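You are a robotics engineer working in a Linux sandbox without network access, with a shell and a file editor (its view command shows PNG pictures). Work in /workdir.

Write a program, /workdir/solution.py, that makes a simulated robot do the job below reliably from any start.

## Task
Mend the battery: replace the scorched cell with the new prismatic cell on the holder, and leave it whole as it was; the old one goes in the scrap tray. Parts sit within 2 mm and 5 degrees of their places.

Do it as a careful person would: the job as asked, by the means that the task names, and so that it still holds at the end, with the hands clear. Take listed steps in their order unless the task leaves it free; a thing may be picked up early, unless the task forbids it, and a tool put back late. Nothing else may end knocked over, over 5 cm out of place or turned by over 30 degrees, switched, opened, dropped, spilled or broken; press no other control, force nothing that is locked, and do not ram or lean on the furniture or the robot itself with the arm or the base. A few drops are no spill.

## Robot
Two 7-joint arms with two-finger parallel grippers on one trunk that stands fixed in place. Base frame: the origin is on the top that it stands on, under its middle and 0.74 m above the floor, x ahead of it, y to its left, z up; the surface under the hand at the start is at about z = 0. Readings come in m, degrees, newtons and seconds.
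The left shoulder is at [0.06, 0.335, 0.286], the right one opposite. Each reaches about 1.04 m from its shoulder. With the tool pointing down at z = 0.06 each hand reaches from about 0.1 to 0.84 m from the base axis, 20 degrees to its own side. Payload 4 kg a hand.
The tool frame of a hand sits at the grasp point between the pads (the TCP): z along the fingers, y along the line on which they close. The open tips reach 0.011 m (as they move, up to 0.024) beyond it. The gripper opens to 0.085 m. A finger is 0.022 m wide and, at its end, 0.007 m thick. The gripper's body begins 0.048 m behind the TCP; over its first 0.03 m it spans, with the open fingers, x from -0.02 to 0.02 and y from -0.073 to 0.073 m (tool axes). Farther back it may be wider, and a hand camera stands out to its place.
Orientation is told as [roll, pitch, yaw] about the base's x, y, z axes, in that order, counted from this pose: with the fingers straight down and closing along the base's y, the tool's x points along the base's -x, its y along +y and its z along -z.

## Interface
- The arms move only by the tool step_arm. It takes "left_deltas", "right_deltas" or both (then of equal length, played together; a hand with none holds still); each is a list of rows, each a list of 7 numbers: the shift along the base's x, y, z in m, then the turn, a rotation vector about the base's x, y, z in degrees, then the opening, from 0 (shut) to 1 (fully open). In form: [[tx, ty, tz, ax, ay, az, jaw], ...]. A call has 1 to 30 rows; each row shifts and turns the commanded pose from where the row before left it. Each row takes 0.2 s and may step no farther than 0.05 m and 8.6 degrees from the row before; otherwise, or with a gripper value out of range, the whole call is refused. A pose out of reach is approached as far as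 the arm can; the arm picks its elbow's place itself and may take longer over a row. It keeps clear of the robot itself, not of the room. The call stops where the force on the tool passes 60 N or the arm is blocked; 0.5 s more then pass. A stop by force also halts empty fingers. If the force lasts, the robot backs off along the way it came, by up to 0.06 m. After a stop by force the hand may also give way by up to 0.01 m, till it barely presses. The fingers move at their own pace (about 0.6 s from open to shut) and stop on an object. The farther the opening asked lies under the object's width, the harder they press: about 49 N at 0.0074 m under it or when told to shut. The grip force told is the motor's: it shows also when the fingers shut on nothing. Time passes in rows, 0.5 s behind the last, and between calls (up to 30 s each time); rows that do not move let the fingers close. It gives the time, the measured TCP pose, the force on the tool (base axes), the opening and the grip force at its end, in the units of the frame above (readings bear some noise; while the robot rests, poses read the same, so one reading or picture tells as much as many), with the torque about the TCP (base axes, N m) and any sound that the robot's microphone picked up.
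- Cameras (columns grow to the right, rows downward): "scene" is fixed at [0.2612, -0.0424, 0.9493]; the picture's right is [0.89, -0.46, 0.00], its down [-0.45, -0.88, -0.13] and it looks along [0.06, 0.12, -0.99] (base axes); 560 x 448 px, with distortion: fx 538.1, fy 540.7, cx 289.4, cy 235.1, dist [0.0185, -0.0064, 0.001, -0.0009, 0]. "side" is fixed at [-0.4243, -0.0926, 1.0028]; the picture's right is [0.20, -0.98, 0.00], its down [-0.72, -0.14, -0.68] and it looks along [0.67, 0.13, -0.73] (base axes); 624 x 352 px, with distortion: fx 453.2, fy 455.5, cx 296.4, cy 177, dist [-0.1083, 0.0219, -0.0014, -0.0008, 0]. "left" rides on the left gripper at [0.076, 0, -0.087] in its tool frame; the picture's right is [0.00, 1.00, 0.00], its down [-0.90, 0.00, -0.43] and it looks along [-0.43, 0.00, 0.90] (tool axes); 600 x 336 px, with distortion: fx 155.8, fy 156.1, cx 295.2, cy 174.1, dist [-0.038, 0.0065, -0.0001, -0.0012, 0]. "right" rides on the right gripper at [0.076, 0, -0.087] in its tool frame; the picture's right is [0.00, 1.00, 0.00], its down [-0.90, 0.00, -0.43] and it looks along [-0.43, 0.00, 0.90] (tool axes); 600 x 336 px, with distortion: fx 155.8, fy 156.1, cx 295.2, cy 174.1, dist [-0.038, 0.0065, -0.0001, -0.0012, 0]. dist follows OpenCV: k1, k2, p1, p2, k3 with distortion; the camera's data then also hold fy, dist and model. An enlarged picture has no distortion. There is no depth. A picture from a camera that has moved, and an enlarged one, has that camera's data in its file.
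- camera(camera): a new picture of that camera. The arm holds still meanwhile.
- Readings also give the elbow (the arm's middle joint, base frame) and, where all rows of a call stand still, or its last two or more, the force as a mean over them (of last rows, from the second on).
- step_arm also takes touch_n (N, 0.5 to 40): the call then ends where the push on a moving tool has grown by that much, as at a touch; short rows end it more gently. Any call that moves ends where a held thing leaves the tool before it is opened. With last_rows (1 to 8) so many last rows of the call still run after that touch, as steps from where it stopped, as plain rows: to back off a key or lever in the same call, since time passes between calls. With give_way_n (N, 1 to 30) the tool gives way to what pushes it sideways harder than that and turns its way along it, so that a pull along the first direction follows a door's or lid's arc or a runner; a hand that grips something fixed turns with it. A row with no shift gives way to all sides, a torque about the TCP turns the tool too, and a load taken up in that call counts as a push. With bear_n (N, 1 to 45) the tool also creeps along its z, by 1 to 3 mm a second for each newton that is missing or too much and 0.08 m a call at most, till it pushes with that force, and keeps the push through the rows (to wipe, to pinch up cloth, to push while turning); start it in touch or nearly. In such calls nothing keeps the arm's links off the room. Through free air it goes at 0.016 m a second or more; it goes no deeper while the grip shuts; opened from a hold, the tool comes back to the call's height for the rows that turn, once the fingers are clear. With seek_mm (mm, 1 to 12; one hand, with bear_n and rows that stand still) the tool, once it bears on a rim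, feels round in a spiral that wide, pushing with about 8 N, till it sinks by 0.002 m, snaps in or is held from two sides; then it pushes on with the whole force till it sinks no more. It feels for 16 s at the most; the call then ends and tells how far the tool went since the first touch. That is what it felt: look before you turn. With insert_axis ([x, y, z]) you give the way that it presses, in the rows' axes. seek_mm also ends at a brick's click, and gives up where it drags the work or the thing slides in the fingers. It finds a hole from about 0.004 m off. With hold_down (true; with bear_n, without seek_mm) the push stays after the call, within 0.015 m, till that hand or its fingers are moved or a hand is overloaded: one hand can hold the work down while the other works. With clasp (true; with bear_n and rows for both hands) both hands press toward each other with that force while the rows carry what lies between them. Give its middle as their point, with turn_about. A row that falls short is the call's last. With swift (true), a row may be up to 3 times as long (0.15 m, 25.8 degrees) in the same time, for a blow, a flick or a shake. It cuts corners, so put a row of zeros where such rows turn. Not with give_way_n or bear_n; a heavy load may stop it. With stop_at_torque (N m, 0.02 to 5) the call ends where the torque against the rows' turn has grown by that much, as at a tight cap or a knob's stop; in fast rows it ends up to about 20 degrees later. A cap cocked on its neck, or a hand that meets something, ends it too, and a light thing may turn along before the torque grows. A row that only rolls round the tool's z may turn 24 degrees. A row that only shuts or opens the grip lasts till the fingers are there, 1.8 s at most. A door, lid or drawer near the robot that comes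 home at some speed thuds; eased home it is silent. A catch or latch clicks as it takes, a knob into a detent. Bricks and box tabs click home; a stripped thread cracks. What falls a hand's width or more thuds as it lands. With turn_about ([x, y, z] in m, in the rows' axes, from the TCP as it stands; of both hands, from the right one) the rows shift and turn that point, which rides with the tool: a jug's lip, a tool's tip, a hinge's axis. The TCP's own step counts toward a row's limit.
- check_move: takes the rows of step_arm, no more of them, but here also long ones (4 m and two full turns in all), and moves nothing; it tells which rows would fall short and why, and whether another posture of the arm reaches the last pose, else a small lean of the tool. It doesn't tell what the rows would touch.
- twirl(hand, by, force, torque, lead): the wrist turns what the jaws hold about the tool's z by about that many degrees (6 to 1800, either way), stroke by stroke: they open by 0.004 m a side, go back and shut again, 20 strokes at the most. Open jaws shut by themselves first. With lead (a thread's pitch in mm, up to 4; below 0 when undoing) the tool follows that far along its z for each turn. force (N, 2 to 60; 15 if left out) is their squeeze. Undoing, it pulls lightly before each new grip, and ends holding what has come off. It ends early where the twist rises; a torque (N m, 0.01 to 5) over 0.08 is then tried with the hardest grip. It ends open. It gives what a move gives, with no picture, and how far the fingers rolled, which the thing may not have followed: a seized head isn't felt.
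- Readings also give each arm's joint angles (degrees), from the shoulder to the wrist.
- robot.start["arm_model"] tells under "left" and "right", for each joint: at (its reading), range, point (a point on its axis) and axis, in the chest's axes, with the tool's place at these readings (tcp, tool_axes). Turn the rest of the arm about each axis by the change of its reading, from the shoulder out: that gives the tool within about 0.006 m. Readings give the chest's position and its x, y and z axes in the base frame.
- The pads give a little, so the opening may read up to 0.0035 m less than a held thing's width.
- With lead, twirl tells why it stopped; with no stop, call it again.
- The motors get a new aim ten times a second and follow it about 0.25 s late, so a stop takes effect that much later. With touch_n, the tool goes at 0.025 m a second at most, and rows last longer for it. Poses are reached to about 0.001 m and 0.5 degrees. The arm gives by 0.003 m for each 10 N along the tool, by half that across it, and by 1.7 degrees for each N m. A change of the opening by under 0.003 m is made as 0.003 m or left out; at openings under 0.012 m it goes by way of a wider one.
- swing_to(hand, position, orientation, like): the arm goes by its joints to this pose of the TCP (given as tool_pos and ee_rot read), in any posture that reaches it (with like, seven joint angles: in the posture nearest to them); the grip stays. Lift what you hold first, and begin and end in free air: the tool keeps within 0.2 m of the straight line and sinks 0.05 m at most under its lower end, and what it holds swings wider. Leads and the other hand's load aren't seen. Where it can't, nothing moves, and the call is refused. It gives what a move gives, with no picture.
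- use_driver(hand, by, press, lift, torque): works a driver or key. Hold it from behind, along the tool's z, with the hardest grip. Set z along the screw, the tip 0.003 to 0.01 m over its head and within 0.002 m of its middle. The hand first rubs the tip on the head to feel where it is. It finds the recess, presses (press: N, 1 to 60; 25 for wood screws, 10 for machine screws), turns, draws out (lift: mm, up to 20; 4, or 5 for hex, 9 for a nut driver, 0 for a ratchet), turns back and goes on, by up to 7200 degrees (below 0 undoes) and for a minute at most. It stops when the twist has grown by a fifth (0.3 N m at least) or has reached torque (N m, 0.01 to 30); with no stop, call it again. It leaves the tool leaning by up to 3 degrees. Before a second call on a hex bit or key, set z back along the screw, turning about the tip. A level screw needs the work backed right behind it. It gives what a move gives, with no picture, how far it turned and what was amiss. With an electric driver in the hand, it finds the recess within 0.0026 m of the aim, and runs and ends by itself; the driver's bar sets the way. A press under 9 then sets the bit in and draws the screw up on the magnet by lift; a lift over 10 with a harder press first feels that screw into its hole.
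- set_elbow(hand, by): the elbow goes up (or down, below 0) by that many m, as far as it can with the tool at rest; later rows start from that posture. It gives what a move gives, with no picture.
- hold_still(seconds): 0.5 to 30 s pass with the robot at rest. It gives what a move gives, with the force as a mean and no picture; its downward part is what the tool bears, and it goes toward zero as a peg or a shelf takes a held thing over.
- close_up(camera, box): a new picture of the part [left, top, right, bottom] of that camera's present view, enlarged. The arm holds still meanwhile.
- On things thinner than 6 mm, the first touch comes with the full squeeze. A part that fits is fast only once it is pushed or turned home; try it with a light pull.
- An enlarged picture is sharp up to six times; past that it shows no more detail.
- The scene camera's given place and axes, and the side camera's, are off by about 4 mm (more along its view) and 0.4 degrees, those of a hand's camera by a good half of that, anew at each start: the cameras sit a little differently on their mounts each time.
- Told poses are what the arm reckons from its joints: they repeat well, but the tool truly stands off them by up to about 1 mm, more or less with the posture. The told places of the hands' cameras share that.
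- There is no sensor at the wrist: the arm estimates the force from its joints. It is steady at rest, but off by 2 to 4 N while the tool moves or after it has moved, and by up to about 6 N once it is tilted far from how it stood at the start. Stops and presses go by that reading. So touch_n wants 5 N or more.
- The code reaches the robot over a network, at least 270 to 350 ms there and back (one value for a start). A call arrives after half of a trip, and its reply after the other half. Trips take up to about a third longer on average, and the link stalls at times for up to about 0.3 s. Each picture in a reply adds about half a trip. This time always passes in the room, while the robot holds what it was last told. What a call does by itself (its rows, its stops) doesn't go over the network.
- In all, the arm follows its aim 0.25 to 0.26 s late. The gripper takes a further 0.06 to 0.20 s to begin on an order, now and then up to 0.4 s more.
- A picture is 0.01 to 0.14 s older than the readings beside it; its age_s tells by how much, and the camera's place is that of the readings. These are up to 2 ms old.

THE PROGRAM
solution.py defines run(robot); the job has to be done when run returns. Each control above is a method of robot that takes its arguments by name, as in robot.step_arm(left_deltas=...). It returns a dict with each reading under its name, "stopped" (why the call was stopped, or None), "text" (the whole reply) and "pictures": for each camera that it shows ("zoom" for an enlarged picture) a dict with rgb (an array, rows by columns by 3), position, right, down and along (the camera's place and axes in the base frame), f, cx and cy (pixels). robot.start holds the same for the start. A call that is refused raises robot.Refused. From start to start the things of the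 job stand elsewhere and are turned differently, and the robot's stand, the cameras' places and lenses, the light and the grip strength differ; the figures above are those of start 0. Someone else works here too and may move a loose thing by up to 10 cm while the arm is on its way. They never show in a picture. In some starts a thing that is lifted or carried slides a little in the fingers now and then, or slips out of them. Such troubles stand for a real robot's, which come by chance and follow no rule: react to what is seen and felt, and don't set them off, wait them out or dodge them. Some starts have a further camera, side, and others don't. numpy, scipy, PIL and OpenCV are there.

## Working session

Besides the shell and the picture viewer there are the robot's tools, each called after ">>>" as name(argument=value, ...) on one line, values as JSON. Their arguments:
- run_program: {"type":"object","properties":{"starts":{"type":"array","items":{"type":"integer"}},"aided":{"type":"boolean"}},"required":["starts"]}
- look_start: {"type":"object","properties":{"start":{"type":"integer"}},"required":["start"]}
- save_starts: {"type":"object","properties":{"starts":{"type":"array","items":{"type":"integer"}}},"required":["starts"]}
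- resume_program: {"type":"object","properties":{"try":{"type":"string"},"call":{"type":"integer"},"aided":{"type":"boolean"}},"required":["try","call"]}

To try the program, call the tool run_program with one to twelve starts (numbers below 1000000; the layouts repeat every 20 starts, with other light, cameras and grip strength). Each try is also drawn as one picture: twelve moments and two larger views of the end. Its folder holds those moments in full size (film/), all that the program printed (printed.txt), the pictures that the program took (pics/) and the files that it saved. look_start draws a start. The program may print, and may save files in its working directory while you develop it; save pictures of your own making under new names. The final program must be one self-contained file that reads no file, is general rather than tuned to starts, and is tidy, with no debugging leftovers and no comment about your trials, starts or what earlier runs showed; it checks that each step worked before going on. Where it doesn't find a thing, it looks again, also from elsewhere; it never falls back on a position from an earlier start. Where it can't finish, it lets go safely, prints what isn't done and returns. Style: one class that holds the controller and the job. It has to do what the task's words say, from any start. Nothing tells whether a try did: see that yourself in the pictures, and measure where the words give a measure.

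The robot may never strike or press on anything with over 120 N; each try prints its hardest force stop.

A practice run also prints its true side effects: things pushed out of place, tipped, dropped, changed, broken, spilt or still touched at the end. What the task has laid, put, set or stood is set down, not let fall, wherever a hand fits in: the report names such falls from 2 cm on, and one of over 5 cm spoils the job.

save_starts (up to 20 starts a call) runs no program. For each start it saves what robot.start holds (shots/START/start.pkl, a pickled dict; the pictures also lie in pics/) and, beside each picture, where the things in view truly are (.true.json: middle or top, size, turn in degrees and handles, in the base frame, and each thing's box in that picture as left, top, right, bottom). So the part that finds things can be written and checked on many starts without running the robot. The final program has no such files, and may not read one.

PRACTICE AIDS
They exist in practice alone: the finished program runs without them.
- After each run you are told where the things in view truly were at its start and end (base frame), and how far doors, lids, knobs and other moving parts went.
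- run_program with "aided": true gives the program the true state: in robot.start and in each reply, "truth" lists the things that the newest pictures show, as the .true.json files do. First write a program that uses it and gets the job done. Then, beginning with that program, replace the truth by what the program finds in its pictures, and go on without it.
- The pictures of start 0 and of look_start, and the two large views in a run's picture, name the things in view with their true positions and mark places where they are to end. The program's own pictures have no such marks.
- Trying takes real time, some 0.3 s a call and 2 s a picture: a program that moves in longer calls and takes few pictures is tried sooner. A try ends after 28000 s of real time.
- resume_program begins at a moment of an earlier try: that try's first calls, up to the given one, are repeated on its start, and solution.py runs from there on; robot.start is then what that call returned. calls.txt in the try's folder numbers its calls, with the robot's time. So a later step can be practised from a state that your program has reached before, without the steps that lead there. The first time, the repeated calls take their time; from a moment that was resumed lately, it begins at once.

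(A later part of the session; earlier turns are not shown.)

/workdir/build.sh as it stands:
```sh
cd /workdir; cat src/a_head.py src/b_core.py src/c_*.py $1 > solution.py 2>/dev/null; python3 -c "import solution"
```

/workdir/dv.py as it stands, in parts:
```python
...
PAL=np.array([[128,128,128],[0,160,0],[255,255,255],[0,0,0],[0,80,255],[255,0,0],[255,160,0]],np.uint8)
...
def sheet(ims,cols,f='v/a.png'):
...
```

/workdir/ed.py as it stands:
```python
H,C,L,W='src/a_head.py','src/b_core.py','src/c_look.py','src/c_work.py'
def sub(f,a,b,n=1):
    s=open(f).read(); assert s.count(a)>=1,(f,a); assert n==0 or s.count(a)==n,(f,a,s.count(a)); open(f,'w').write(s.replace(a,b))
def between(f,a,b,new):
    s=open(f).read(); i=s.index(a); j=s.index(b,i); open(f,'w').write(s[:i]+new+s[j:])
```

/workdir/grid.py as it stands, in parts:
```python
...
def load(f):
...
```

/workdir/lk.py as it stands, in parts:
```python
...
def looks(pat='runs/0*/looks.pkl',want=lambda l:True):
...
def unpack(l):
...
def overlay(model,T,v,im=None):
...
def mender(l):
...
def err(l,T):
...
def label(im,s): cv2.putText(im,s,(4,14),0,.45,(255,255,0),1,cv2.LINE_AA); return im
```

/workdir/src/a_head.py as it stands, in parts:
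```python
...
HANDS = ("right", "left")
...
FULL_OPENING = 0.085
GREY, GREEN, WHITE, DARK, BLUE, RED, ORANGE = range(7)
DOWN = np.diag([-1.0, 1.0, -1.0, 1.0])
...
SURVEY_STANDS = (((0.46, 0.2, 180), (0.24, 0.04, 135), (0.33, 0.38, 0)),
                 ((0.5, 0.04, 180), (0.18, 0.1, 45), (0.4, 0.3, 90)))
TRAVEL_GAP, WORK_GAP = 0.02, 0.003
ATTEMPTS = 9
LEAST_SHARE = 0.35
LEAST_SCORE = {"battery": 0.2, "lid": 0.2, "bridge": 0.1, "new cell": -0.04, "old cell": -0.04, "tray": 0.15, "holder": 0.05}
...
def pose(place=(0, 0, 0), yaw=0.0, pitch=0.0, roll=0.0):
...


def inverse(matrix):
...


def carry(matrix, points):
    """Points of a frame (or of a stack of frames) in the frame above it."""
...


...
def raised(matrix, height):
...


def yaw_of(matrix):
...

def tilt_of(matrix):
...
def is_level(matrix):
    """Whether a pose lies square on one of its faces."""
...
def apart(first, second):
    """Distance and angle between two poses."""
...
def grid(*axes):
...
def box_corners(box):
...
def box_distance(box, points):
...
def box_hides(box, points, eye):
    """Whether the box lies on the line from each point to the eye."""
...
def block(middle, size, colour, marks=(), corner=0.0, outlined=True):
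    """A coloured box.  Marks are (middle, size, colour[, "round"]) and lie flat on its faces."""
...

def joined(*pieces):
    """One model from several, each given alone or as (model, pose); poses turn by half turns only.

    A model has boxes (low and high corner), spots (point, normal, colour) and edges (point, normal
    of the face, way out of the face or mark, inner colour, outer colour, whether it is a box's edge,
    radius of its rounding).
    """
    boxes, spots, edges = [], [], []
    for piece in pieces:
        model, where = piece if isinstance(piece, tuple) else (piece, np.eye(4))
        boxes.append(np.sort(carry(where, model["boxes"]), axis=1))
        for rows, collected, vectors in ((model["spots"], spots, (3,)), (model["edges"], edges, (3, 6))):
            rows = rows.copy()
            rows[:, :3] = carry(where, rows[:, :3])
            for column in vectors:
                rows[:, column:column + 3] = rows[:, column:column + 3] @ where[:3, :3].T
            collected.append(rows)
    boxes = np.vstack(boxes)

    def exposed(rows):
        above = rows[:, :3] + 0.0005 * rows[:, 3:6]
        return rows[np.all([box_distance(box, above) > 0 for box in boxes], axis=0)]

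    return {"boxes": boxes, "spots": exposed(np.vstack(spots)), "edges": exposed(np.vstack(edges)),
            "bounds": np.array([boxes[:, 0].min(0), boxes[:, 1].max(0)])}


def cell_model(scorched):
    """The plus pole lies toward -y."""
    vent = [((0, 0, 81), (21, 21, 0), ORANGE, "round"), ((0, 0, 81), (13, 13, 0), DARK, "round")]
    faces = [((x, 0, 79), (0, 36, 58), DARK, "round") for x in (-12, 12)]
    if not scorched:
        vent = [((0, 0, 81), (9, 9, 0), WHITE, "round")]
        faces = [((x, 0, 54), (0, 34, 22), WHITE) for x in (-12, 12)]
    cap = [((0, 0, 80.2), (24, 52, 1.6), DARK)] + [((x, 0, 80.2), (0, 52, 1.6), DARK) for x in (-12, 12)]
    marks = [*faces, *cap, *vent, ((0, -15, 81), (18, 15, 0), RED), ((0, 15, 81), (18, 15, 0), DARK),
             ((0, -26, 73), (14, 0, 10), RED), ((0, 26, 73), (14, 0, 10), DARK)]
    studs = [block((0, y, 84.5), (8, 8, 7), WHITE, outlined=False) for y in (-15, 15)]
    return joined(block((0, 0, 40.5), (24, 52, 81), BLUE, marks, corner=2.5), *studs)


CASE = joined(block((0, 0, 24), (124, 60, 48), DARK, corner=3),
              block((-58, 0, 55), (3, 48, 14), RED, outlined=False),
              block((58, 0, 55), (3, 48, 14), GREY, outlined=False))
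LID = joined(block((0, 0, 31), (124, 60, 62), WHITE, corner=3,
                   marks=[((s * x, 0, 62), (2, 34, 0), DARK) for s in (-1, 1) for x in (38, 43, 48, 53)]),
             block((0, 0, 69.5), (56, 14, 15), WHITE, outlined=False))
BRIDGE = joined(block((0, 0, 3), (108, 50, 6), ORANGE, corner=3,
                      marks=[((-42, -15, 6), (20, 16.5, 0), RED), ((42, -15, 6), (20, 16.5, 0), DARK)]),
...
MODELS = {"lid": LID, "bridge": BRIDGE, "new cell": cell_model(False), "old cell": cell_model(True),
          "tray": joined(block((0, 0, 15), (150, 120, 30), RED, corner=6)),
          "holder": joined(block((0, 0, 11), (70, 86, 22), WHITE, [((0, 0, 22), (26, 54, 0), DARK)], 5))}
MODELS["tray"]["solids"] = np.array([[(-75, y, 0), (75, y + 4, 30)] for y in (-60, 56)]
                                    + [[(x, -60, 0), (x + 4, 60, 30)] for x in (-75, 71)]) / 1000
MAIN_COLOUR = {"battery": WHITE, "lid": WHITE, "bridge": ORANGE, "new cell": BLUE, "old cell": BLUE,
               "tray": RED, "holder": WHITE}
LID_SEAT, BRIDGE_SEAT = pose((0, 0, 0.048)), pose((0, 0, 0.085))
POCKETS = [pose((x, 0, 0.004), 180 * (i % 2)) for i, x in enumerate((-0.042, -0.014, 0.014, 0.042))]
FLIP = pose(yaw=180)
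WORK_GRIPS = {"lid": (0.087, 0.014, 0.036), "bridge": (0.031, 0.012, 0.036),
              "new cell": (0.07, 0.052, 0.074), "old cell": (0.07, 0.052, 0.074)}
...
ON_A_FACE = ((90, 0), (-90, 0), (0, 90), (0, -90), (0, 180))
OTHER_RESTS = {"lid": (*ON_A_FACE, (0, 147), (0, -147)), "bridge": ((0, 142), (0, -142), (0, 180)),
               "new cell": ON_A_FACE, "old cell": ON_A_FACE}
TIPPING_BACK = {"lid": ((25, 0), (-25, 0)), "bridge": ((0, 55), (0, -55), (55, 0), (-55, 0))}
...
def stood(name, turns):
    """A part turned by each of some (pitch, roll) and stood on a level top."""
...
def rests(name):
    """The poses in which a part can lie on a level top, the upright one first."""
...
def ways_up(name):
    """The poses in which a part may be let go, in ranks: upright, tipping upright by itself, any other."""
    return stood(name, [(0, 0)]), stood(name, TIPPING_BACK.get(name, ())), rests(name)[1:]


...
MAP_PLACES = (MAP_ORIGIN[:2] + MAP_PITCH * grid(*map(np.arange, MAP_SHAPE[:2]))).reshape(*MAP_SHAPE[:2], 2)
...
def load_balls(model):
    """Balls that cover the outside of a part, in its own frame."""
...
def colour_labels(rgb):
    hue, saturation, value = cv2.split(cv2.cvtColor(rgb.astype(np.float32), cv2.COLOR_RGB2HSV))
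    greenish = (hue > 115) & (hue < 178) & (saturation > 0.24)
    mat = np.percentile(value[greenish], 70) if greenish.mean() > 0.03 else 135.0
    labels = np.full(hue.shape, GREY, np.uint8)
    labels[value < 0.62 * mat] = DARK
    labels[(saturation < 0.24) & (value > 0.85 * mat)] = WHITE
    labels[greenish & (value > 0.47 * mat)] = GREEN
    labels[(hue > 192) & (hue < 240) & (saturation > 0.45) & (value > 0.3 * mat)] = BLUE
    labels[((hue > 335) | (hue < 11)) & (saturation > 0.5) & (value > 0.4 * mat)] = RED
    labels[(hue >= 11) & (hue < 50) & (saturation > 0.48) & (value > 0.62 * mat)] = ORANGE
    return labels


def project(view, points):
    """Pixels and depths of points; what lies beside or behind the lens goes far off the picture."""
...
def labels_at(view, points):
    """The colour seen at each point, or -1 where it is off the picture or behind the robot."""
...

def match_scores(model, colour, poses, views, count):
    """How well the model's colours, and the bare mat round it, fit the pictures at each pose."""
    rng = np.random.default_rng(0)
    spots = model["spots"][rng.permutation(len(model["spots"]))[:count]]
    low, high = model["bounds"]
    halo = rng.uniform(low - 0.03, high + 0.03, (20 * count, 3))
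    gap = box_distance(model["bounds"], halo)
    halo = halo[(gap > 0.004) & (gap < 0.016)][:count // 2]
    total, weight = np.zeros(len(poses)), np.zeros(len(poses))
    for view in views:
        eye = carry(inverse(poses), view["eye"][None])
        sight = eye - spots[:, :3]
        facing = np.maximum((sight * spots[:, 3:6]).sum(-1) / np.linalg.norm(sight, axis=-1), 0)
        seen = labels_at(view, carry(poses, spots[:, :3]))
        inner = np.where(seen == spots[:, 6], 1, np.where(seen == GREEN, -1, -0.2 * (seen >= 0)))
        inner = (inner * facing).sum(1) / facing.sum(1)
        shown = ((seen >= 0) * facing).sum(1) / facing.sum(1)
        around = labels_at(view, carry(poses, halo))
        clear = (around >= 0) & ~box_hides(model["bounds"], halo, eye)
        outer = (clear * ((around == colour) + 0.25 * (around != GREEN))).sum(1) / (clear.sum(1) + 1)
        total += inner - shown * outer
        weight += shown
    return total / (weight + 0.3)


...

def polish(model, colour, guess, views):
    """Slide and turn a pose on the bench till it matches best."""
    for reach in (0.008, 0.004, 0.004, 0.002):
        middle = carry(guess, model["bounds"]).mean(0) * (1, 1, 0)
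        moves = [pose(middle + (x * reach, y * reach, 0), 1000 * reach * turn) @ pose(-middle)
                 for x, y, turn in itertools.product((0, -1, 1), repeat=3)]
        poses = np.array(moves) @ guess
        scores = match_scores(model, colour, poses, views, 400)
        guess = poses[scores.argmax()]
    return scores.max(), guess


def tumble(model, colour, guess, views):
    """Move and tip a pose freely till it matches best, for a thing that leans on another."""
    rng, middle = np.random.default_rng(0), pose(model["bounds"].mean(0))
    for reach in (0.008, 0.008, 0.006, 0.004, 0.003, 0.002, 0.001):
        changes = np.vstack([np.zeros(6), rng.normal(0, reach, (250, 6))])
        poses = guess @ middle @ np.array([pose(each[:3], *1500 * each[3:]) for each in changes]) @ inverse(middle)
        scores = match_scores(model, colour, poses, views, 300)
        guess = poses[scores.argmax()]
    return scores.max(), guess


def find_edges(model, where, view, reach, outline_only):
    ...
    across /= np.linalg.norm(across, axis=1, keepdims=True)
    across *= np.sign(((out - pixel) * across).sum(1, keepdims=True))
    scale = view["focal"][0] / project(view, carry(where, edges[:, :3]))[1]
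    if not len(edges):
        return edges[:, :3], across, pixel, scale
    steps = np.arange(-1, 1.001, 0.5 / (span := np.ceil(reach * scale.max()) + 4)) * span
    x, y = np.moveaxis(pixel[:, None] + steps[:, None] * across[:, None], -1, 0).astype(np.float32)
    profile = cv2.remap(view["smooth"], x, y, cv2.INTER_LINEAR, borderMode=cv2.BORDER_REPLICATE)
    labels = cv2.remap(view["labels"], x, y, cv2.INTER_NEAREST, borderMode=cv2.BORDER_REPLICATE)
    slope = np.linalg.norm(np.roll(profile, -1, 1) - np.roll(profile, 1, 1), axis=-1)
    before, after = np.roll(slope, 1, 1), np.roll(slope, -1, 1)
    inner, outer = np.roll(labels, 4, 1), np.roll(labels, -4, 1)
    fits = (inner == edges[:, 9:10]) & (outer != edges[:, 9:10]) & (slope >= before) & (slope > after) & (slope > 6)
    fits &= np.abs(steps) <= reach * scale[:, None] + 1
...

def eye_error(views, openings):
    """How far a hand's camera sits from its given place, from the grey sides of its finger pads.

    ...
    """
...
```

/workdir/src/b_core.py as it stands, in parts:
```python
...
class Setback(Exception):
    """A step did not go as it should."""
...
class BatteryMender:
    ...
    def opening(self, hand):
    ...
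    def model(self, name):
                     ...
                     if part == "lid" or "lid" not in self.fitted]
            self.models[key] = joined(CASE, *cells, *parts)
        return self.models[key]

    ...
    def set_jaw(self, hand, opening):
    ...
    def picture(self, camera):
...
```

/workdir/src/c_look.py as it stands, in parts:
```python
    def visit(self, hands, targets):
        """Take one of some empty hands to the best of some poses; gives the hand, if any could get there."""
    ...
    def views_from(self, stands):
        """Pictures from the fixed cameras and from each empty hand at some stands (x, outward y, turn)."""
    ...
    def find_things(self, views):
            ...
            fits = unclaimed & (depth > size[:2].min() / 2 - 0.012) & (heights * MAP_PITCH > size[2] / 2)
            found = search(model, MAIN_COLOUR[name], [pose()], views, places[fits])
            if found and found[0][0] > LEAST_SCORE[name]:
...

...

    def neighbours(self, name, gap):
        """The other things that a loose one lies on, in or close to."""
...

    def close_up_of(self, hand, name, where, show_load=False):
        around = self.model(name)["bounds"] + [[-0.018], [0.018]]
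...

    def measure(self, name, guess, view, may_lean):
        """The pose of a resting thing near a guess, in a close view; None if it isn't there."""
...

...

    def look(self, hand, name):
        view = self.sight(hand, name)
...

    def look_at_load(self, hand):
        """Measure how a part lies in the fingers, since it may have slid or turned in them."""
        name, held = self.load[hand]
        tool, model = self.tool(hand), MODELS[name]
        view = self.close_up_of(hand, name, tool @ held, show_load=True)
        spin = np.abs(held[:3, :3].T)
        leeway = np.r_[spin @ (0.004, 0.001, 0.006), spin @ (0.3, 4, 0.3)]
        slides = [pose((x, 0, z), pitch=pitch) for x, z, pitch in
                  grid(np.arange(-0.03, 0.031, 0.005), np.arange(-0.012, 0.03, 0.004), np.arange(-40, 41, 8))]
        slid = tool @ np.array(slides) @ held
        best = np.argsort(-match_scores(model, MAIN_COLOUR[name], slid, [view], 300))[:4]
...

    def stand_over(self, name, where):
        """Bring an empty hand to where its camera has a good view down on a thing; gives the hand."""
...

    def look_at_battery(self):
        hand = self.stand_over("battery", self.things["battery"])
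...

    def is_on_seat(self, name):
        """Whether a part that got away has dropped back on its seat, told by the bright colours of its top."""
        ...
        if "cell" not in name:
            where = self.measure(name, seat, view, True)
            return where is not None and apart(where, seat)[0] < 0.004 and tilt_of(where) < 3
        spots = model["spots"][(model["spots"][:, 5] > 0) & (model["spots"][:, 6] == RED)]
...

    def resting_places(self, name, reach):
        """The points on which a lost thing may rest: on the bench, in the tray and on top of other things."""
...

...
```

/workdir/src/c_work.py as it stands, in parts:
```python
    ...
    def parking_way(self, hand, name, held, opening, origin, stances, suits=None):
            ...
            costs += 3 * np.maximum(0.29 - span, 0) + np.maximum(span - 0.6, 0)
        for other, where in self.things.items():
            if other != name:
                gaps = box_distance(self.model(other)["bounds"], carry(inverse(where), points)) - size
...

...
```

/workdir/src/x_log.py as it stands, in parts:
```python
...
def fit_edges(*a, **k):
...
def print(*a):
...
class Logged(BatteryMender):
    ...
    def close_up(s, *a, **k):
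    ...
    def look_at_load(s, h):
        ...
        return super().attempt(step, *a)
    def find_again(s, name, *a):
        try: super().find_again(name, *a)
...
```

View /workdir/v/a.png

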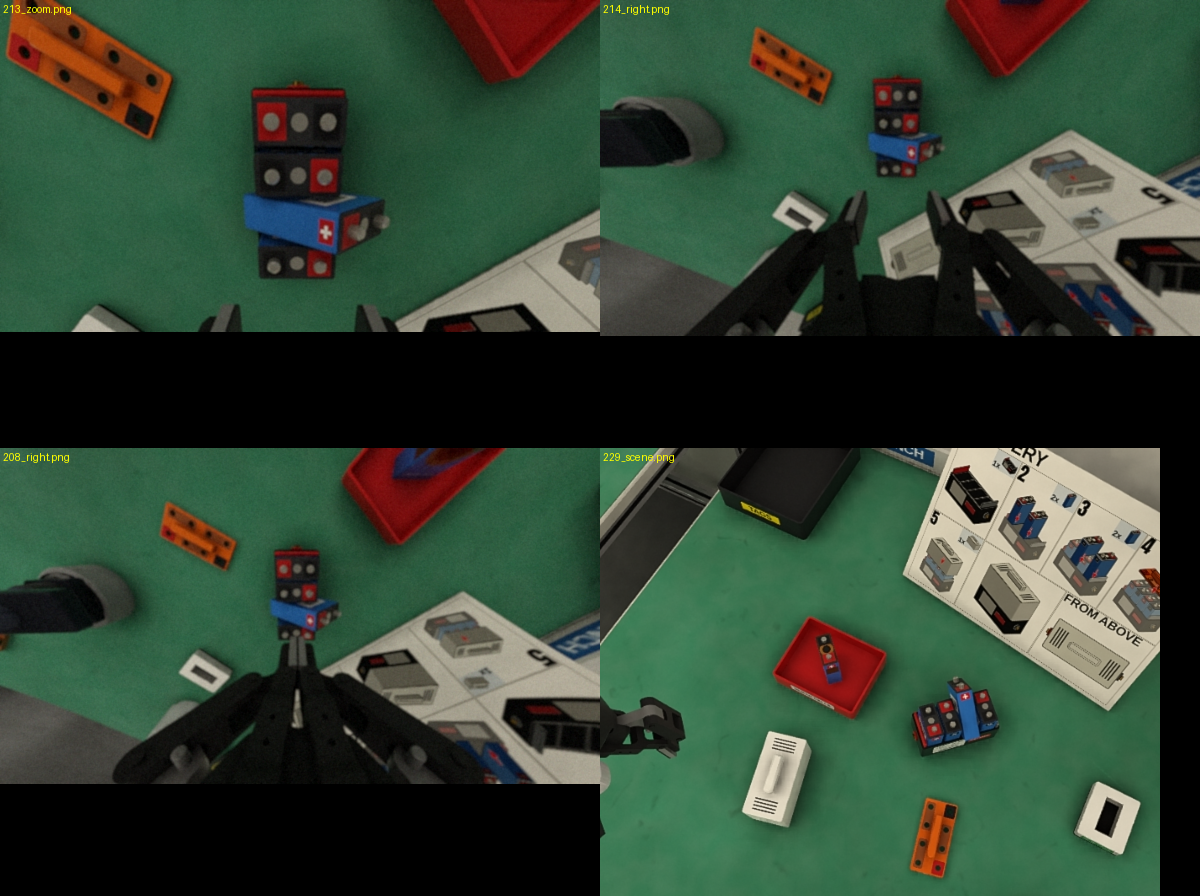

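```bash
cd /workdir && python3 - <<'E'
from ed import *
sub(H,'GREY, GREEN, WHITE, DARK, BLUE, RED, ORANGE = range(7)','GREY, GREEN, WHITE, DARK, BLUE, RED, ORANGE, KNOWN = range(8)')
sub(H,'labels[(hue > 192) & (hue < 240) & (saturation > 0.45) & (value > 0.3 * mat)] = BLUE','labels[(hue > 192) & (hue < 290) & (saturation > np.where(hue < 225, 0.45, 0.35)) & (value > 0.3 * mat)] = BLUE')
between(H,'def match_scores(','def polish(','''def explained(view, model, where):
    """A view in which a known thing hides what is behind it, and its own colours are raised by KNOWN."""
    points, normals = carry(where, model["spots"][:, :3]), model["spots"][:, 3:6] @ where[:3, :3].T
    pixels, depths = project(view, points)
    shown = np.flatnonzero((((view["eye"] - points) * normals).sum(1) > 0) & (depths > 0.02))
    expected, cover = np.full_like(view["labels"], GREEN), np.full_like(view["cover"], 9)
    for index in shown[np.argsort(-depths[shown])]:
        pixel, size = np.rint(pixels[index]).astype(int).tolist(), round(view["focal"][0] * 0.004 / depths[index])
        cv2.circle(expected, pixel, size, model["spots"][index, 6], -1)
        cv2.circle(cover, pixel, size, depths[index] + 0.006, -1)
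    labels = view["labels"].copy()
    for colour in set(model["spots"][:, 6]):
        labels[(cv2.dilate((expected == colour).astype(np.uint8), np.ones((5, 5))) > 0) & (labels == colour)] += KNOWN
    return dict(view, labels=labels, cover=np.minimum(view["cover"], cover))


def agreements():
    """How well a label that is seen (column; the last is for unseen) speaks for a colour of a model (row)."""
    table = np.c_[1.2 * np.eye(KNOWN) - 0.2, 1.2 * np.eye(KNOWN) - 1, np.zeros(KNOWN)]
    table[:, GREEN], table[WHITE, GREY] = -1, 0
    return table


def match_scores(model, poses, views, count, surroundings=1.0):
    """How well the model's colours, and the bare mat round it, fit the pictures at each pose."""
    rng, table = np.random.default_rng(0), agreements()
    spots = model["spots"][rng.permutation(len(model["spots"]))[:count]]
    low, high = model["bounds"]
    halo = rng.uniform(low - 0.03, high + 0.03, (20 * count, 3))
    gap = box_distance(model["bounds"], halo)
    halo = halo[(gap > 0.004) & (gap < 0.016)][:count // 2]
    total, weight = np.zeros(len(poses)), np.zeros(len(poses))
    for view in views:
        eye = carry(inverse(poses), view["eye"][None])
        sight = eye - spots[:, :3]
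        facing = np.maximum((sight * spots[:, 3:6]).sum(-1) / np.linalg.norm(sight, axis=-1), 0)
        seen = labels_at(view, carry(poses, spots[:, :3]))
        inner = (table[spots[:, 6].astype(int), seen] * facing).sum(1) / facing.sum(1)
        shown = ((seen >= 0) * facing).sum(1) / facing.sum(1)
        around = labels_at(view, carry(poses, halo))
        clear = (around >= 0) & ~box_hides(model["bounds"], halo, eye)
        outer = (clear * ((around == model["colour"]) + 0.25 * ~is_bare(around))).sum(1) / (clear.sum(1) + 1)
        total += inner - surroundings * shown * outer
        weight += shown
    return total / (weight + 0.3)


def is_bare(labels):
    return (labels == GREEN) | (labels >= KNOWN)


def best_apart(model, poses, views):
    """The few poses that match best and differ clearly from each other."""
    scores = np.concatenate([match_scores(model, poses[i:i + 2000], views, 70) for i in range(0, len(poses), 2000)])
    chosen = []
    for candidate in poses[np.argsort(-scores)[:300]]:
        gaps = [apart(candidate, other) for other in chosen]
        if len(chosen) < 8 and all(distance > 0.03 or angle > 45 for distance, angle in gaps):
            chosen.append(candidate)
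    return chosen


def ranked(matches):
    return sorted(matches, key=lambda match: -match[0])


def search(model, rests, views, places):
    """The best matches (score, pose) of a model that lies in one of its rests on one of the places."""
    turns, poses = np.array([pose(yaw=yaw) for yaw in range(0, 360, 20)]), []
    for rest in rests:
        middles = places + (0, 0, carry(rest, model["bounds"]).mean(0)[2])
        seen = np.array([labels_at(view, middles) for view in views])
        for place in places[np.sum(seen == model["colour"], 0) > 2 * is_bare(seen).sum(0)]:
            poses.append(pose(place) @ turns @ rest)
    return ranked(polish(model, guess, views) for guess in best_apart(model, np.vstack(poses), views)) if poses else []


def search_freely(model, views, spot):
    """The best matches (score, pose) of a model that lies near a spot in any way, leaning or wedged."""
    axes = [*(middle + np.arange(-0.06, 0.061, 0.006) for middle in spot[:2]), np.arange(0.004, 0.16, 0.006)]
    seen = np.array([labels_at(view, grid(*axes)) for view in views])
    votes = np.sum(seen == model["colour"], 0) - 1.5 * is_bare(seen).sum(0)
    middle = grid(*axes)[ndimage.gaussian_filter(votes.reshape([len(axis) for axis in axes]), 2).argmax()]
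    rng, poses = np.random.default_rng(0), np.tile(np.eye(4), (16000, 1, 1))
    poses[:, :3, :3] = Rotation.from_quat(rng.normal(size=(len(poses), 4))).as_matrix()
    poses[:, :3, 3] = rng.normal(middle, 0.008, (len(poses), 3))
    poses = poses @ pose(-model["bounds"].mean(0))
    best = ranked(tumble(model, guess, views) for guess in best_apart(model, poses, views))[0][1]
    return ranked(tumble(model, twin, views) for twin in half_turns(model, best))


def half_turns(model, where):
    """A pose and the three others in which a model's body fills the same space."""
    middle = pose(model["boxes"][0].mean(0))
    return [where @ middle @ turn @ inverse(middle) for turn in (pose(), FLIP, pose(pitch=180), pose(roll=180))]


''')
sub(H,'def polish(model, colour, guess, views):','def polish(model, guess, views):')
sub(H,'def tumble(model, colour, guess, views):','def tumble(model, guess, views):')
sub(H,'match_scores(model, colour, poses, views,','match_scores(model, poses, views,',2)
sub(H,'labels = cv2.remap(view["labels"], x, y, cv2.INTER_NEAREST, borderMode=cv2.BORDER_REPLICATE)','labels = cv2.remap(view["labels"], x, y, cv2.INTER_NEAREST, borderMode=cv2.BORDER_REPLICATE) % KNOWN')
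sub(H,'''def joined(*pieces):
    """One model from several, each given alone or as (model, pose); poses turn by half turns only.
''','''def joined(colour, *pieces):
    """One model with a main colour from several, each given alone or as (model, pose), turned by half turns only.
''')
sub(H,'''"bounds": np.array([boxes[:, 0].min(0), boxes[:, 1].max(0)])}''','''"bounds": np.array([boxes[:, 0].min(0), boxes[:, 1].max(0)]), "colour": colour}''')
sub(H,'return joined(block((0, 0, 40.5)','return joined(BLUE, block((0, 0, 40.5)')
sub(H,'CASE = joined(block','CASE = joined(DARK, block'); sub(H,'LID = joined(block','LID = joined(WHITE, block'); sub(H,'BRIDGE = joined(block','BRIDGE = joined(ORANGE, block')
sub(H,'"tray": joined(block','"tray": joined(RED, block'); sub(H,'"holder": joined(block','"holder": joined(WHITE, block')
between(H,'MAIN_COLOUR = {','LID_SEAT,','')
sub(C,'joined(CASE, *cells, *parts)','joined(WHITE, CASE, *cells, *parts)')
sub(H,'''    return stood(name, [(0, 0)]), stood(name, TIPPING_BACK.get(name, ())), rests(name)[1:]''','''    others = [rest for rest in rests(name)[1:] if rest[2, 2] > -0.9]
    return stood(name, [(0, 0)]), stood(name, TIPPING_BACK.get(name, ())), others''')
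sub(H,'(0, 147), (0, -147)','(0, 144), (0, -144)')
sub(H,'ATTEMPTS = 9','ATTEMPTS = 12')
sub(L,'search(model, MAIN_COLOUR[name], [pose()], views, places[fits])','search(model, [pose()], views, places[fits])')
between(L,'    def measure(self','    def look(self','''    def beside_battery(self, name, views):
        """Views in which to look for a loose part, with the battery accounted for."""
        if name not in WORK_GRIPS:
            return views
        return [explained(view, self.model("battery"), self.things["battery"]) for view in views]

    def measure(self, name, level, leaning, views):
        """The pose of a thing in close views, from guesses that keep their tilt and others; None if it isn't there."""
        model, fits = self.model(name), []
        for index, guess in enumerate(level + leaning):
            spin, leans = np.abs(guess[:3, :3].T), index >= len(level)
            leeway = [0.005] * 3 + [6] * 3 if leans else np.r_[spin @ (0.005, 0.005, 0.002), spin @ (0.02, 0.02, 5)]
            where, share = fit_edges(model, guess, views, leeway)
            score = match_scores(model, where[None], views, 400, 0)[0]
            twin = {"new cell": "old cell", "old cell": "new cell"}.get(name)
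            mistaken = twin and match_scores(MODELS[twin], where[None], views, 400, 0)[0] > score + 0.03
            if share > LEAST_SHARE + 0.05 * leans and score > LEAST_AGREEMENT and not mistaken:
                fits.append((share + score - 0.1 * leans, where))
        return ranked(fits)[0][1] if fits else None

    def measure_near(self, name, guess, view):
        model, views = self.model(name), self.beside_battery(name, [view])
        twins = [guess]
        if "cell" in name and tilt_of(guess) > 20:
            twins = half_turns(model, guess)
        elif "cell" in name or name == "bridge" or (name == "battery" and self.fitted == {"bridge"} and self.pocket is None):
            twins.append(guess @ FLIP)
        polished = ranked(polish(model, twin, views) for twin in twins)[0][1]
        level = [polished] + [guess] * int(apart(polished, guess)[1] < 90)
        may_lean = name in WORK_GRIPS and (not is_level(guess) or self.neighbours(name, 0.006, guess))
        return self.measure(name, level, [level[-1], tumble(model, polished, views)[1]] if may_lean else [], views)

    def sight(self, hand, name):
        """Measure a thing from where the hand is; gives the view, or None and forgets it if it isn't there."""
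        guess = self.last_seen[name] = self.things[name]
        view = self.close_up_of(hand, name, guess)
        where = self.measure_near(name, guess, view)
        if where is None:
            del self.things[name]
            return None
        if name == "battery" and apart(where, guess)[1] > 90:
            self.seats["lid"] = FLIP @ self.seats["lid"]
        self.things[name] = where
        return view

''')
between(L,'    def neighbours(self','    def close_up_of','''    def gaps_round(self, name, where):
        """The gap from a loose part at a pose to each of the other things."""
        balls = carry(where, load_balls(self.model(name))[:, :3])
        return {other: box_distance(self.model(other)["bounds"], carry(inverse(place), balls)).min() - 0.008
                for other, place in self.things.items() if other != name}

    def neighbours(self, name, gap, where=None):
        """The other things that a loose one lies on, in or close to."""
        gaps = self.gaps_round(name, self.things[name] if where is None else where)
        return tuple(other for other in gaps if gaps[other] < gap)

''')
between(L,'    def look_at_load(self','    def stand_over','''    def look_at_load(self, hand):
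        """Measure how a part lies in the fingers, since it may have slid or turned in them."""
        name, held = self.load[hand]
        tool = self.tool(hand)
        where = fit_in_hand(MODELS[name], tool, held, self.close_up_of(hand, name, tool @ held, show_load=True))
        if where is not None:
            self.load[hand] = name, inverse(tool) @ where
        return where is not None

''')
sub(H,'def eye_error(','''def fit_in_hand(model, tool, held, view):
    """The pose of a part that is held between the pads, where it may have slid or turned; None if unclear."""
    spin = np.abs(held[:3, :3].T)
    leeway = np.r_[spin @ (0.004, 0.001, 0.006), spin @ (0.3, 4, 0.3)]
    slides = grid(np.arange(-0.03, 0.031, 0.005), np.arange(-0.012, 0.03, 0.004), np.arange(-40, 41, 8))
    slid = tool @ np.array([pose((x, 0, z), pitch=pitch) for x, z, pitch in slides]) @ held
    fits = []
    for guess in (tool @ held, *slid[np.argsort(-match_scores(model, slid, [view], 300))[:4]]):
        where, share = fit_edges(model, guess, [view], leeway)
        distance, angle = apart(tool @ held, where)
        doubt = min(15 * distance + 0.01 * angle, 0.25)
        if share > LEAST_SHARE + doubt / 2:
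            fits.append((share + match_scores(model, where[None], [view], 400, 0)[0] - doubt, where))
    return ranked(fits)[0][1] if fits else None


def eye_error(''')
sub(H,'LEAST_SHARE = 0.35','LEAST_SHARE, LEAST_AGREEMENT = 0.35, 0.1')
between(L,'    def stand_over(','    def look_at_battery','''    def stand_over(self, name, where, turns=(0, 180, 90, 270)):
        """Bring an empty hand to where its camera has a good view down on a thing; gives the hand."""
        corners = carry(where, box_corners(self.model(name)["bounds"]))
        for height, aside in ((0.085, 0.04), (0.13, 0.03), (0.17, 0.09)):
            spot = (*corners.mean(0)[:2], corners[:, 2].max() + height)
            stands = [pose(spot, yaw_of(where) + turn) @ pose((aside, 0, 0)) @ DOWN for turn in turns]
            if hand := self.visit(HANDS, stands[:2]) or self.visit(HANDS, stands[2:]):
                if self.opening(hand) < 0.03:
                    self.set_jaw(hand, 0.05)
                return hand
        return None

''')
sub(L,'''            where = self.measure(name, seat, view, True)
''','''            where = self.measure_near(name, seat, view)
''')
between(L,'    def resting_places(','\x00' if 0 else '        for other, where in self.things.items():\n            model = self.model(other)','''    def resting_places(self, name, spot, reach):
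        """The points near a spot on which a lost thing may rest: on the bench, in the tray and on other things."""
        near = self.bench & (np.linalg.norm(MAP_PLACES - spot[:2], axis=2) < reach)
        places = np.c_[MAP_PLACES[near], np.zeros(near.sum())]
''')
s=open(L).read(); s=s[:s.index('    def find_again(')]+'''    def inspect(self, name, guess):
        """Look from two sides at where a lost thing seems to be; gives its pose, if it is there."""
        model, views, turns = self.model(name), [], (0, 180, 90, 270)
        spot = carry(guess, model["bounds"]).mean(0)
        while len(views) < 2 and (hand := self.stand_over(name, guess, turns)):
            views.append(self.close_up(hand, spot + grid(*[(-0.08, 0.08)] * 2, (-0.02, 0.03))))
            taken = yaw_of(self.tool(hand) @ DOWN) - yaw_of(guess)
            turns = (taken + 100, taken - 100, taken + 160, taken - 60, taken + 60)
        if not views:
            return None
        views = self.beside_battery(name, views)
        level = search(model, rests(name), views, self.resting_places(name, spot, 0.05))[:6]
        leaning = search_freely(model, views, spot)[:2] if name in WORK_GRIPS else []
        return self.measure(name, [where for _, where in level], [where for _, where in leaning], views)

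    def find_again(self, name):
        """Search for a thing that has moved or fallen: first round where it was, then all over the bench."""
        views, last = [self.picture(camera) for camera in self.lenses], self.last_seen[name]
        over_battery = name in self.seats and np.linalg.norm((last - self.things["battery"])[:2, 3]) < 0.08
        if over_battery:
            if self.is_on_seat(name):
                return self.fitted.add(name)
            views += [self.picture(hand) for hand in HANDS]
        for stands, reach in zip(((), *SURVEY_STANDS), (0.25, 0.5, 1.0)):
            views += self.views_from(stands) if stands else []
            places = self.resting_places(name, last[:3, 3], reach)
            found = search(self.model(name), rests(name), self.beside_battery(name, views), places)
            guesses = [guess for score, guess in found if score > LEAST_SCORE[name] - 0.15]
            guesses += [raised(self.things["battery"] @ self.seats[name], 0.02)] if over_battery and not stands else []
            while guesses:
                if (where := self.inspect(name, guesses[0])) is not None:
                    self.things[name] = where @ FLIP if name == "battery" and apart(where, last)[1] > 90 else where
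                    return None
                guesses = [guess for guess in guesses if apart(guess, guesses[0])[0] > 0.07][:2]
        raise Setback(f"cannot find the {name}")

'''; open(L,'w').write(s)
E
sh build.sh; cat > t.py <<'E'
from lk import *
import collections
_f=S.fit_edges; SH=[]
def fe(*a,**k):
    r=_f(*a,**k); SH.append(round(float(r[1]),2)); return r
S.fit_edges=fe
E=collections.defaultdict(list)
for l in looks(want=lambda l:l['kind']==sys.argv[1]):
    v=unpack(l); SH.clear(); m=mender(l)
    if l['kind']=='load': T=S.fit_in_hand(MODELS[l['name']],l['tool'],l['held'],v); G=l['tool']@l['held']; old=l['tool']@l['result']
    else: T=m.measure_near(l['name'],l['guess'],v); G=l['guess']; old=l['result']
    e=err(l,T) if T is not None else None
    sc=match_scores(m.model(l['name']),(G if T is None else T)[None],[v],400,0)[0]
    if e is not None: E[l['name']].append(np.r_[e,max(SH),sc])
    if e is None or np.linalg.norm(e[:3])>3.5 or abs(e[3])>2 or abs(e[4])>2.5 or max(SH)<.45 or sc<.2: print(l['run'],l['n'],l['name'],SH,'sc %.2f'%sc,'err',e,'| guess',err(l,G),'| old',old is not None and err(l,old),flush=True)
for k,e in E.items(): e=np.array(e); print(k,len(e),'rms',np.sqrt((e[:,:5]**2).mean(0)),'share',np.percentile(e[:,5],[0,10,50]),'score',np.percentile(e[:,6],[0,10,50]))
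E
export OMP_NUM_THREADS=1; (timeout 550 python3 t.py load > o1.txt 2>&1 & timeout 550 python3 t.py look > o2.txt 2>&1; wait); cut -c1-230 o1.txt o2.txt
```

```text
022_start20 283 lid [0.71, 0.49, 0.46, 0.48, 0.43] sc 0.29 err [-1.43 -1.37  0.94  0.    2.99] | guess [-1.1  -1.16  1.07  0.    3.  ] | old [-1.44 -1.37  0.94  0.    2.99]
022_start20 328 lid [0.36, 0.16, 0.19, 0.22, 0.17] sc 0.34 err [ 0.78  0.35 -0.1   0.   -0.34] | guess [ 0.52  0.45 -1.21  0.    0.  ] | old [ 0.75  0.37 -0.11  0.   -0.31]
022_start23 164 old cell [0.41, 0.48, 0.48, 0.2, 0.45] sc 0.43 err [-12.72  11.23 -24.73  -0.25 -23.42] | guess [-12.45  11.44 -24.38  -0.28 -23.56] | old [-18.05  17.78  -1.57  -0.19  -8.56]
022_start23 250 old cell [0.54, 0.45, 0.62, 0.6, 0.44] sc 0.43 err [-12.75  21.53  -7.28  -0.02 -39.46] | guess [-12.86  21.38  -8.34  -0.01 -39.66] | old [-0.78  0.85  0.75  0.   -0.36]
022_start33 239 new cell [0.93, 0.93, 0.88, 0.88, 0.85] sc 0.77 err [ 4.12  5.19 -0.88  0.    9.66] | guess [ 1.52  2.4  -0.1   0.    9.79] | old [ 4.36  5.38 -1.81  0.    9.76]
lid 42 rms [0.64 0.66 0.68 0.32 0.58] share [0.36 0.57 0.77] score [0.29 0.57 0.59]
bridge 47 rms [0.56 0.53 0.83 0.39 0.56] share [0.79 0.83 0.9 ] score [0.43 0.48 0.53]
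old cell 15 rms [ 4.71  6.28  6.76  0.28 11.89] share [0.48 0.61 0.68] score [0.43 0.45 0.53]
new cell 51 rms [0.92 1.09 1.07 0.35 1.55] share [0.55 0.7  0.79] score [0.52 0.6  0.64]
018_start15 236 bridge [0.09, 0.11, 0.0] sc -0.07 err None | guess [196.07  46.41  84.51  50.16   0.  ] | old False
022_start20 65 lid [0.95, 0.95, 0.98, 0.99] sc 0.61 err [ 0.45 -0.41  1.25  0.    3.  ] | guess [-1.37  2.13  1.1   0.    3.  ] | old [ 0.45 -0.41  1.27  0.    3.  ]
022_start20 267 lid [0.93, 0.93, 1.0, 1.0] sc 0.66 err [-0.07 -0.36  2.19  0.    3.  ] | guess [-1.37  0.13  1.1   0.    3.  ] | old [-0.06 -0.36  2.2   0.    3.  ]
022_start20 276 lid [0.94, 0.94, 1.0, 0.62] sc 0.43 err [-1.14 -1.22  1.    0.    3.02] | guess [-0.06 -0.36  2.2   0.    3.  ] | old [-1.15 -1.21  1.02  0.    3.  ]
022_start20 298 lid [0.33, 0.68] sc 0.55 err [ 3.4  12.52 -0.25  0.    0.  ] | guess [-1. 10.  0.  0. -0.] | old [ 3.37 12.51 -0.25  0.    0.  ]
022_start20 303 lid [0.03, 0.28] sc 0.65 err None | guess [ 3.37 12.51 -0.25  0.    0.  ] | old False
022_start20 365 battery [0.4, 0.4] sc 0.72 err [ 0.4   0.41 -0.52  0.17  0.  ] | guess [ 0.11 -0.5  -2.01  0.51  0.  ] | old [ 0.4   0.4  -0.53  0.16  0.  ]
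022_start22 111 battery [0.42, 0.42] sc 0.42 err [ 0.31 -0.7   0.41 -0.76  0.  ] | guess [ 0.4   0.44  1.05 -0.39  0.  ] | old [ 0.32 -0.71  0.35 -0.76  0.  ]
022_start22 128 battery [0.42, 0.42] sc 0.29 err [ 0.36  0.66 -0.31 -0.38  0.  ] | guess [-0.57  1.47  0.43  0.36  0.  ] | old [ 0.3   0.68 -0.27 -0.31  0.  ]
022_start23 163 tray [0.82, 0.81] sc 0.18 err [0.31 0.55 2.19 0.13 0.  ] | guess [ 1.18 -0.43  2.24  0.02  0.  ] | old [0.25 0.52 1.97 0.17 0.  ]
022_start23 167 tray [0.0, 0.0] sc 0.22 err None | guess [0.25 0.52 1.97 0.17 0.  ] | old False
022_start23 177 tray [0.0, 0.0] sc 0.23 err None | guess [ 0.59  0.8   0.81 -0.24  0.  ] | old False
022_start23 189 tray [0.0, 0.0] sc 0.21 err None | guess [ 0.26 -0.32  1.11 -0.29  0.  ] | old False
022_start23 199 tray [0.08, 0.0] sc 0.30 err None | guess [ 0.12 -0.52  1.09 -0.21  0.  ] | old False
022_start23 214 tray [0.06, 0.11] sc 0.21 err None | guess [ 0.4   0.9   0.87 -0.19  0.  ] | old False
022_start23 229 tray [0.01, 0.0] sc 0.30 err None | guess [ 0.46  0.53  1.05 -0.27  0.  ] | old False
022_start23 244 tray [0.05, 0.0] sc 0.29 err None | guess [-0.11 -0.24  1.06 -0.29  0.  ] | old False
022_start32 143 tray [0.77, 0.59] sc 0.68 err [ 1.44  4.08  1.   -0.7   0.  ] | guess [-5. -0. -0. -0.  0.] | old [ 1.41  4.08  1.14 -0.69  0.  ]
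022_start33 245 new cell [0.09, 0.0] sc 0.15 err None | guess [-18. -19.  32.   0.  90.] | old False
battery 155 rms [0.74 0.66 0.61 0.48 0.  ] share [0.4  0.52 0.63] score [0.27 0.32 0.46]
lid 28 rms [0.9  2.45 0.99 0.28 0.99] share [0.57 0.6  0.74] score [0.32 0.59 0.74]
bridge 33 rms [0.56 0.69 0.62 0.39 0.45] share [0.86 0.92 0.98] score [0.68 0.69 0.71]
tray 30 rms [0.95 1.11 1.63 0.32 0.  ] share [0.68 0.81 0.98] score [0.18 0.53 0.67]
old cell 12 rms [0.57 0.56 1.42 0.42 0.71] share [0.63 0.65 0.77] score [0.43 0.48 0.54]
new cell 34 rms [0.85 0.82 0.92 0.34 0.  ] share [0.59 0.73 0.86] score [0.61 0.63 0.66]
```

```bash
cd /workdir && cat > t2.py <<'E'
from lk import *
R=[]
for l in looks(want=lambda l:l['kind']=='look' and l['name']=='battery' and l['result'] is not None):
    v=unpack(l); m=mender(l); M=m.model('battery'); T,sh=fit_edges(M,l['result'],[v],[.002]*3+[.02,.02,1],.002); R.append((sh,l['run'],l['n'],l,M,T))
R.sort(key=lambda r:r[0]); ims=[]
for sh,run,n,l,M,T in R[:6]:
    v=unpack(l); im=v['rgb'].copy(); im[v['cover']<8]//=2
    ims+=[label(overlay(M,T,v,im),'%s %d %.2f'%(run,n,sh)),PAL[v['labels']]]
ims=[cv2.resize(i,None,fx=.8,fy=.8,interpolation=cv2.INTER_AREA) for i in ims]
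sheet(ims,4)
E
python3 t2.py
```

```text
(no output)
```

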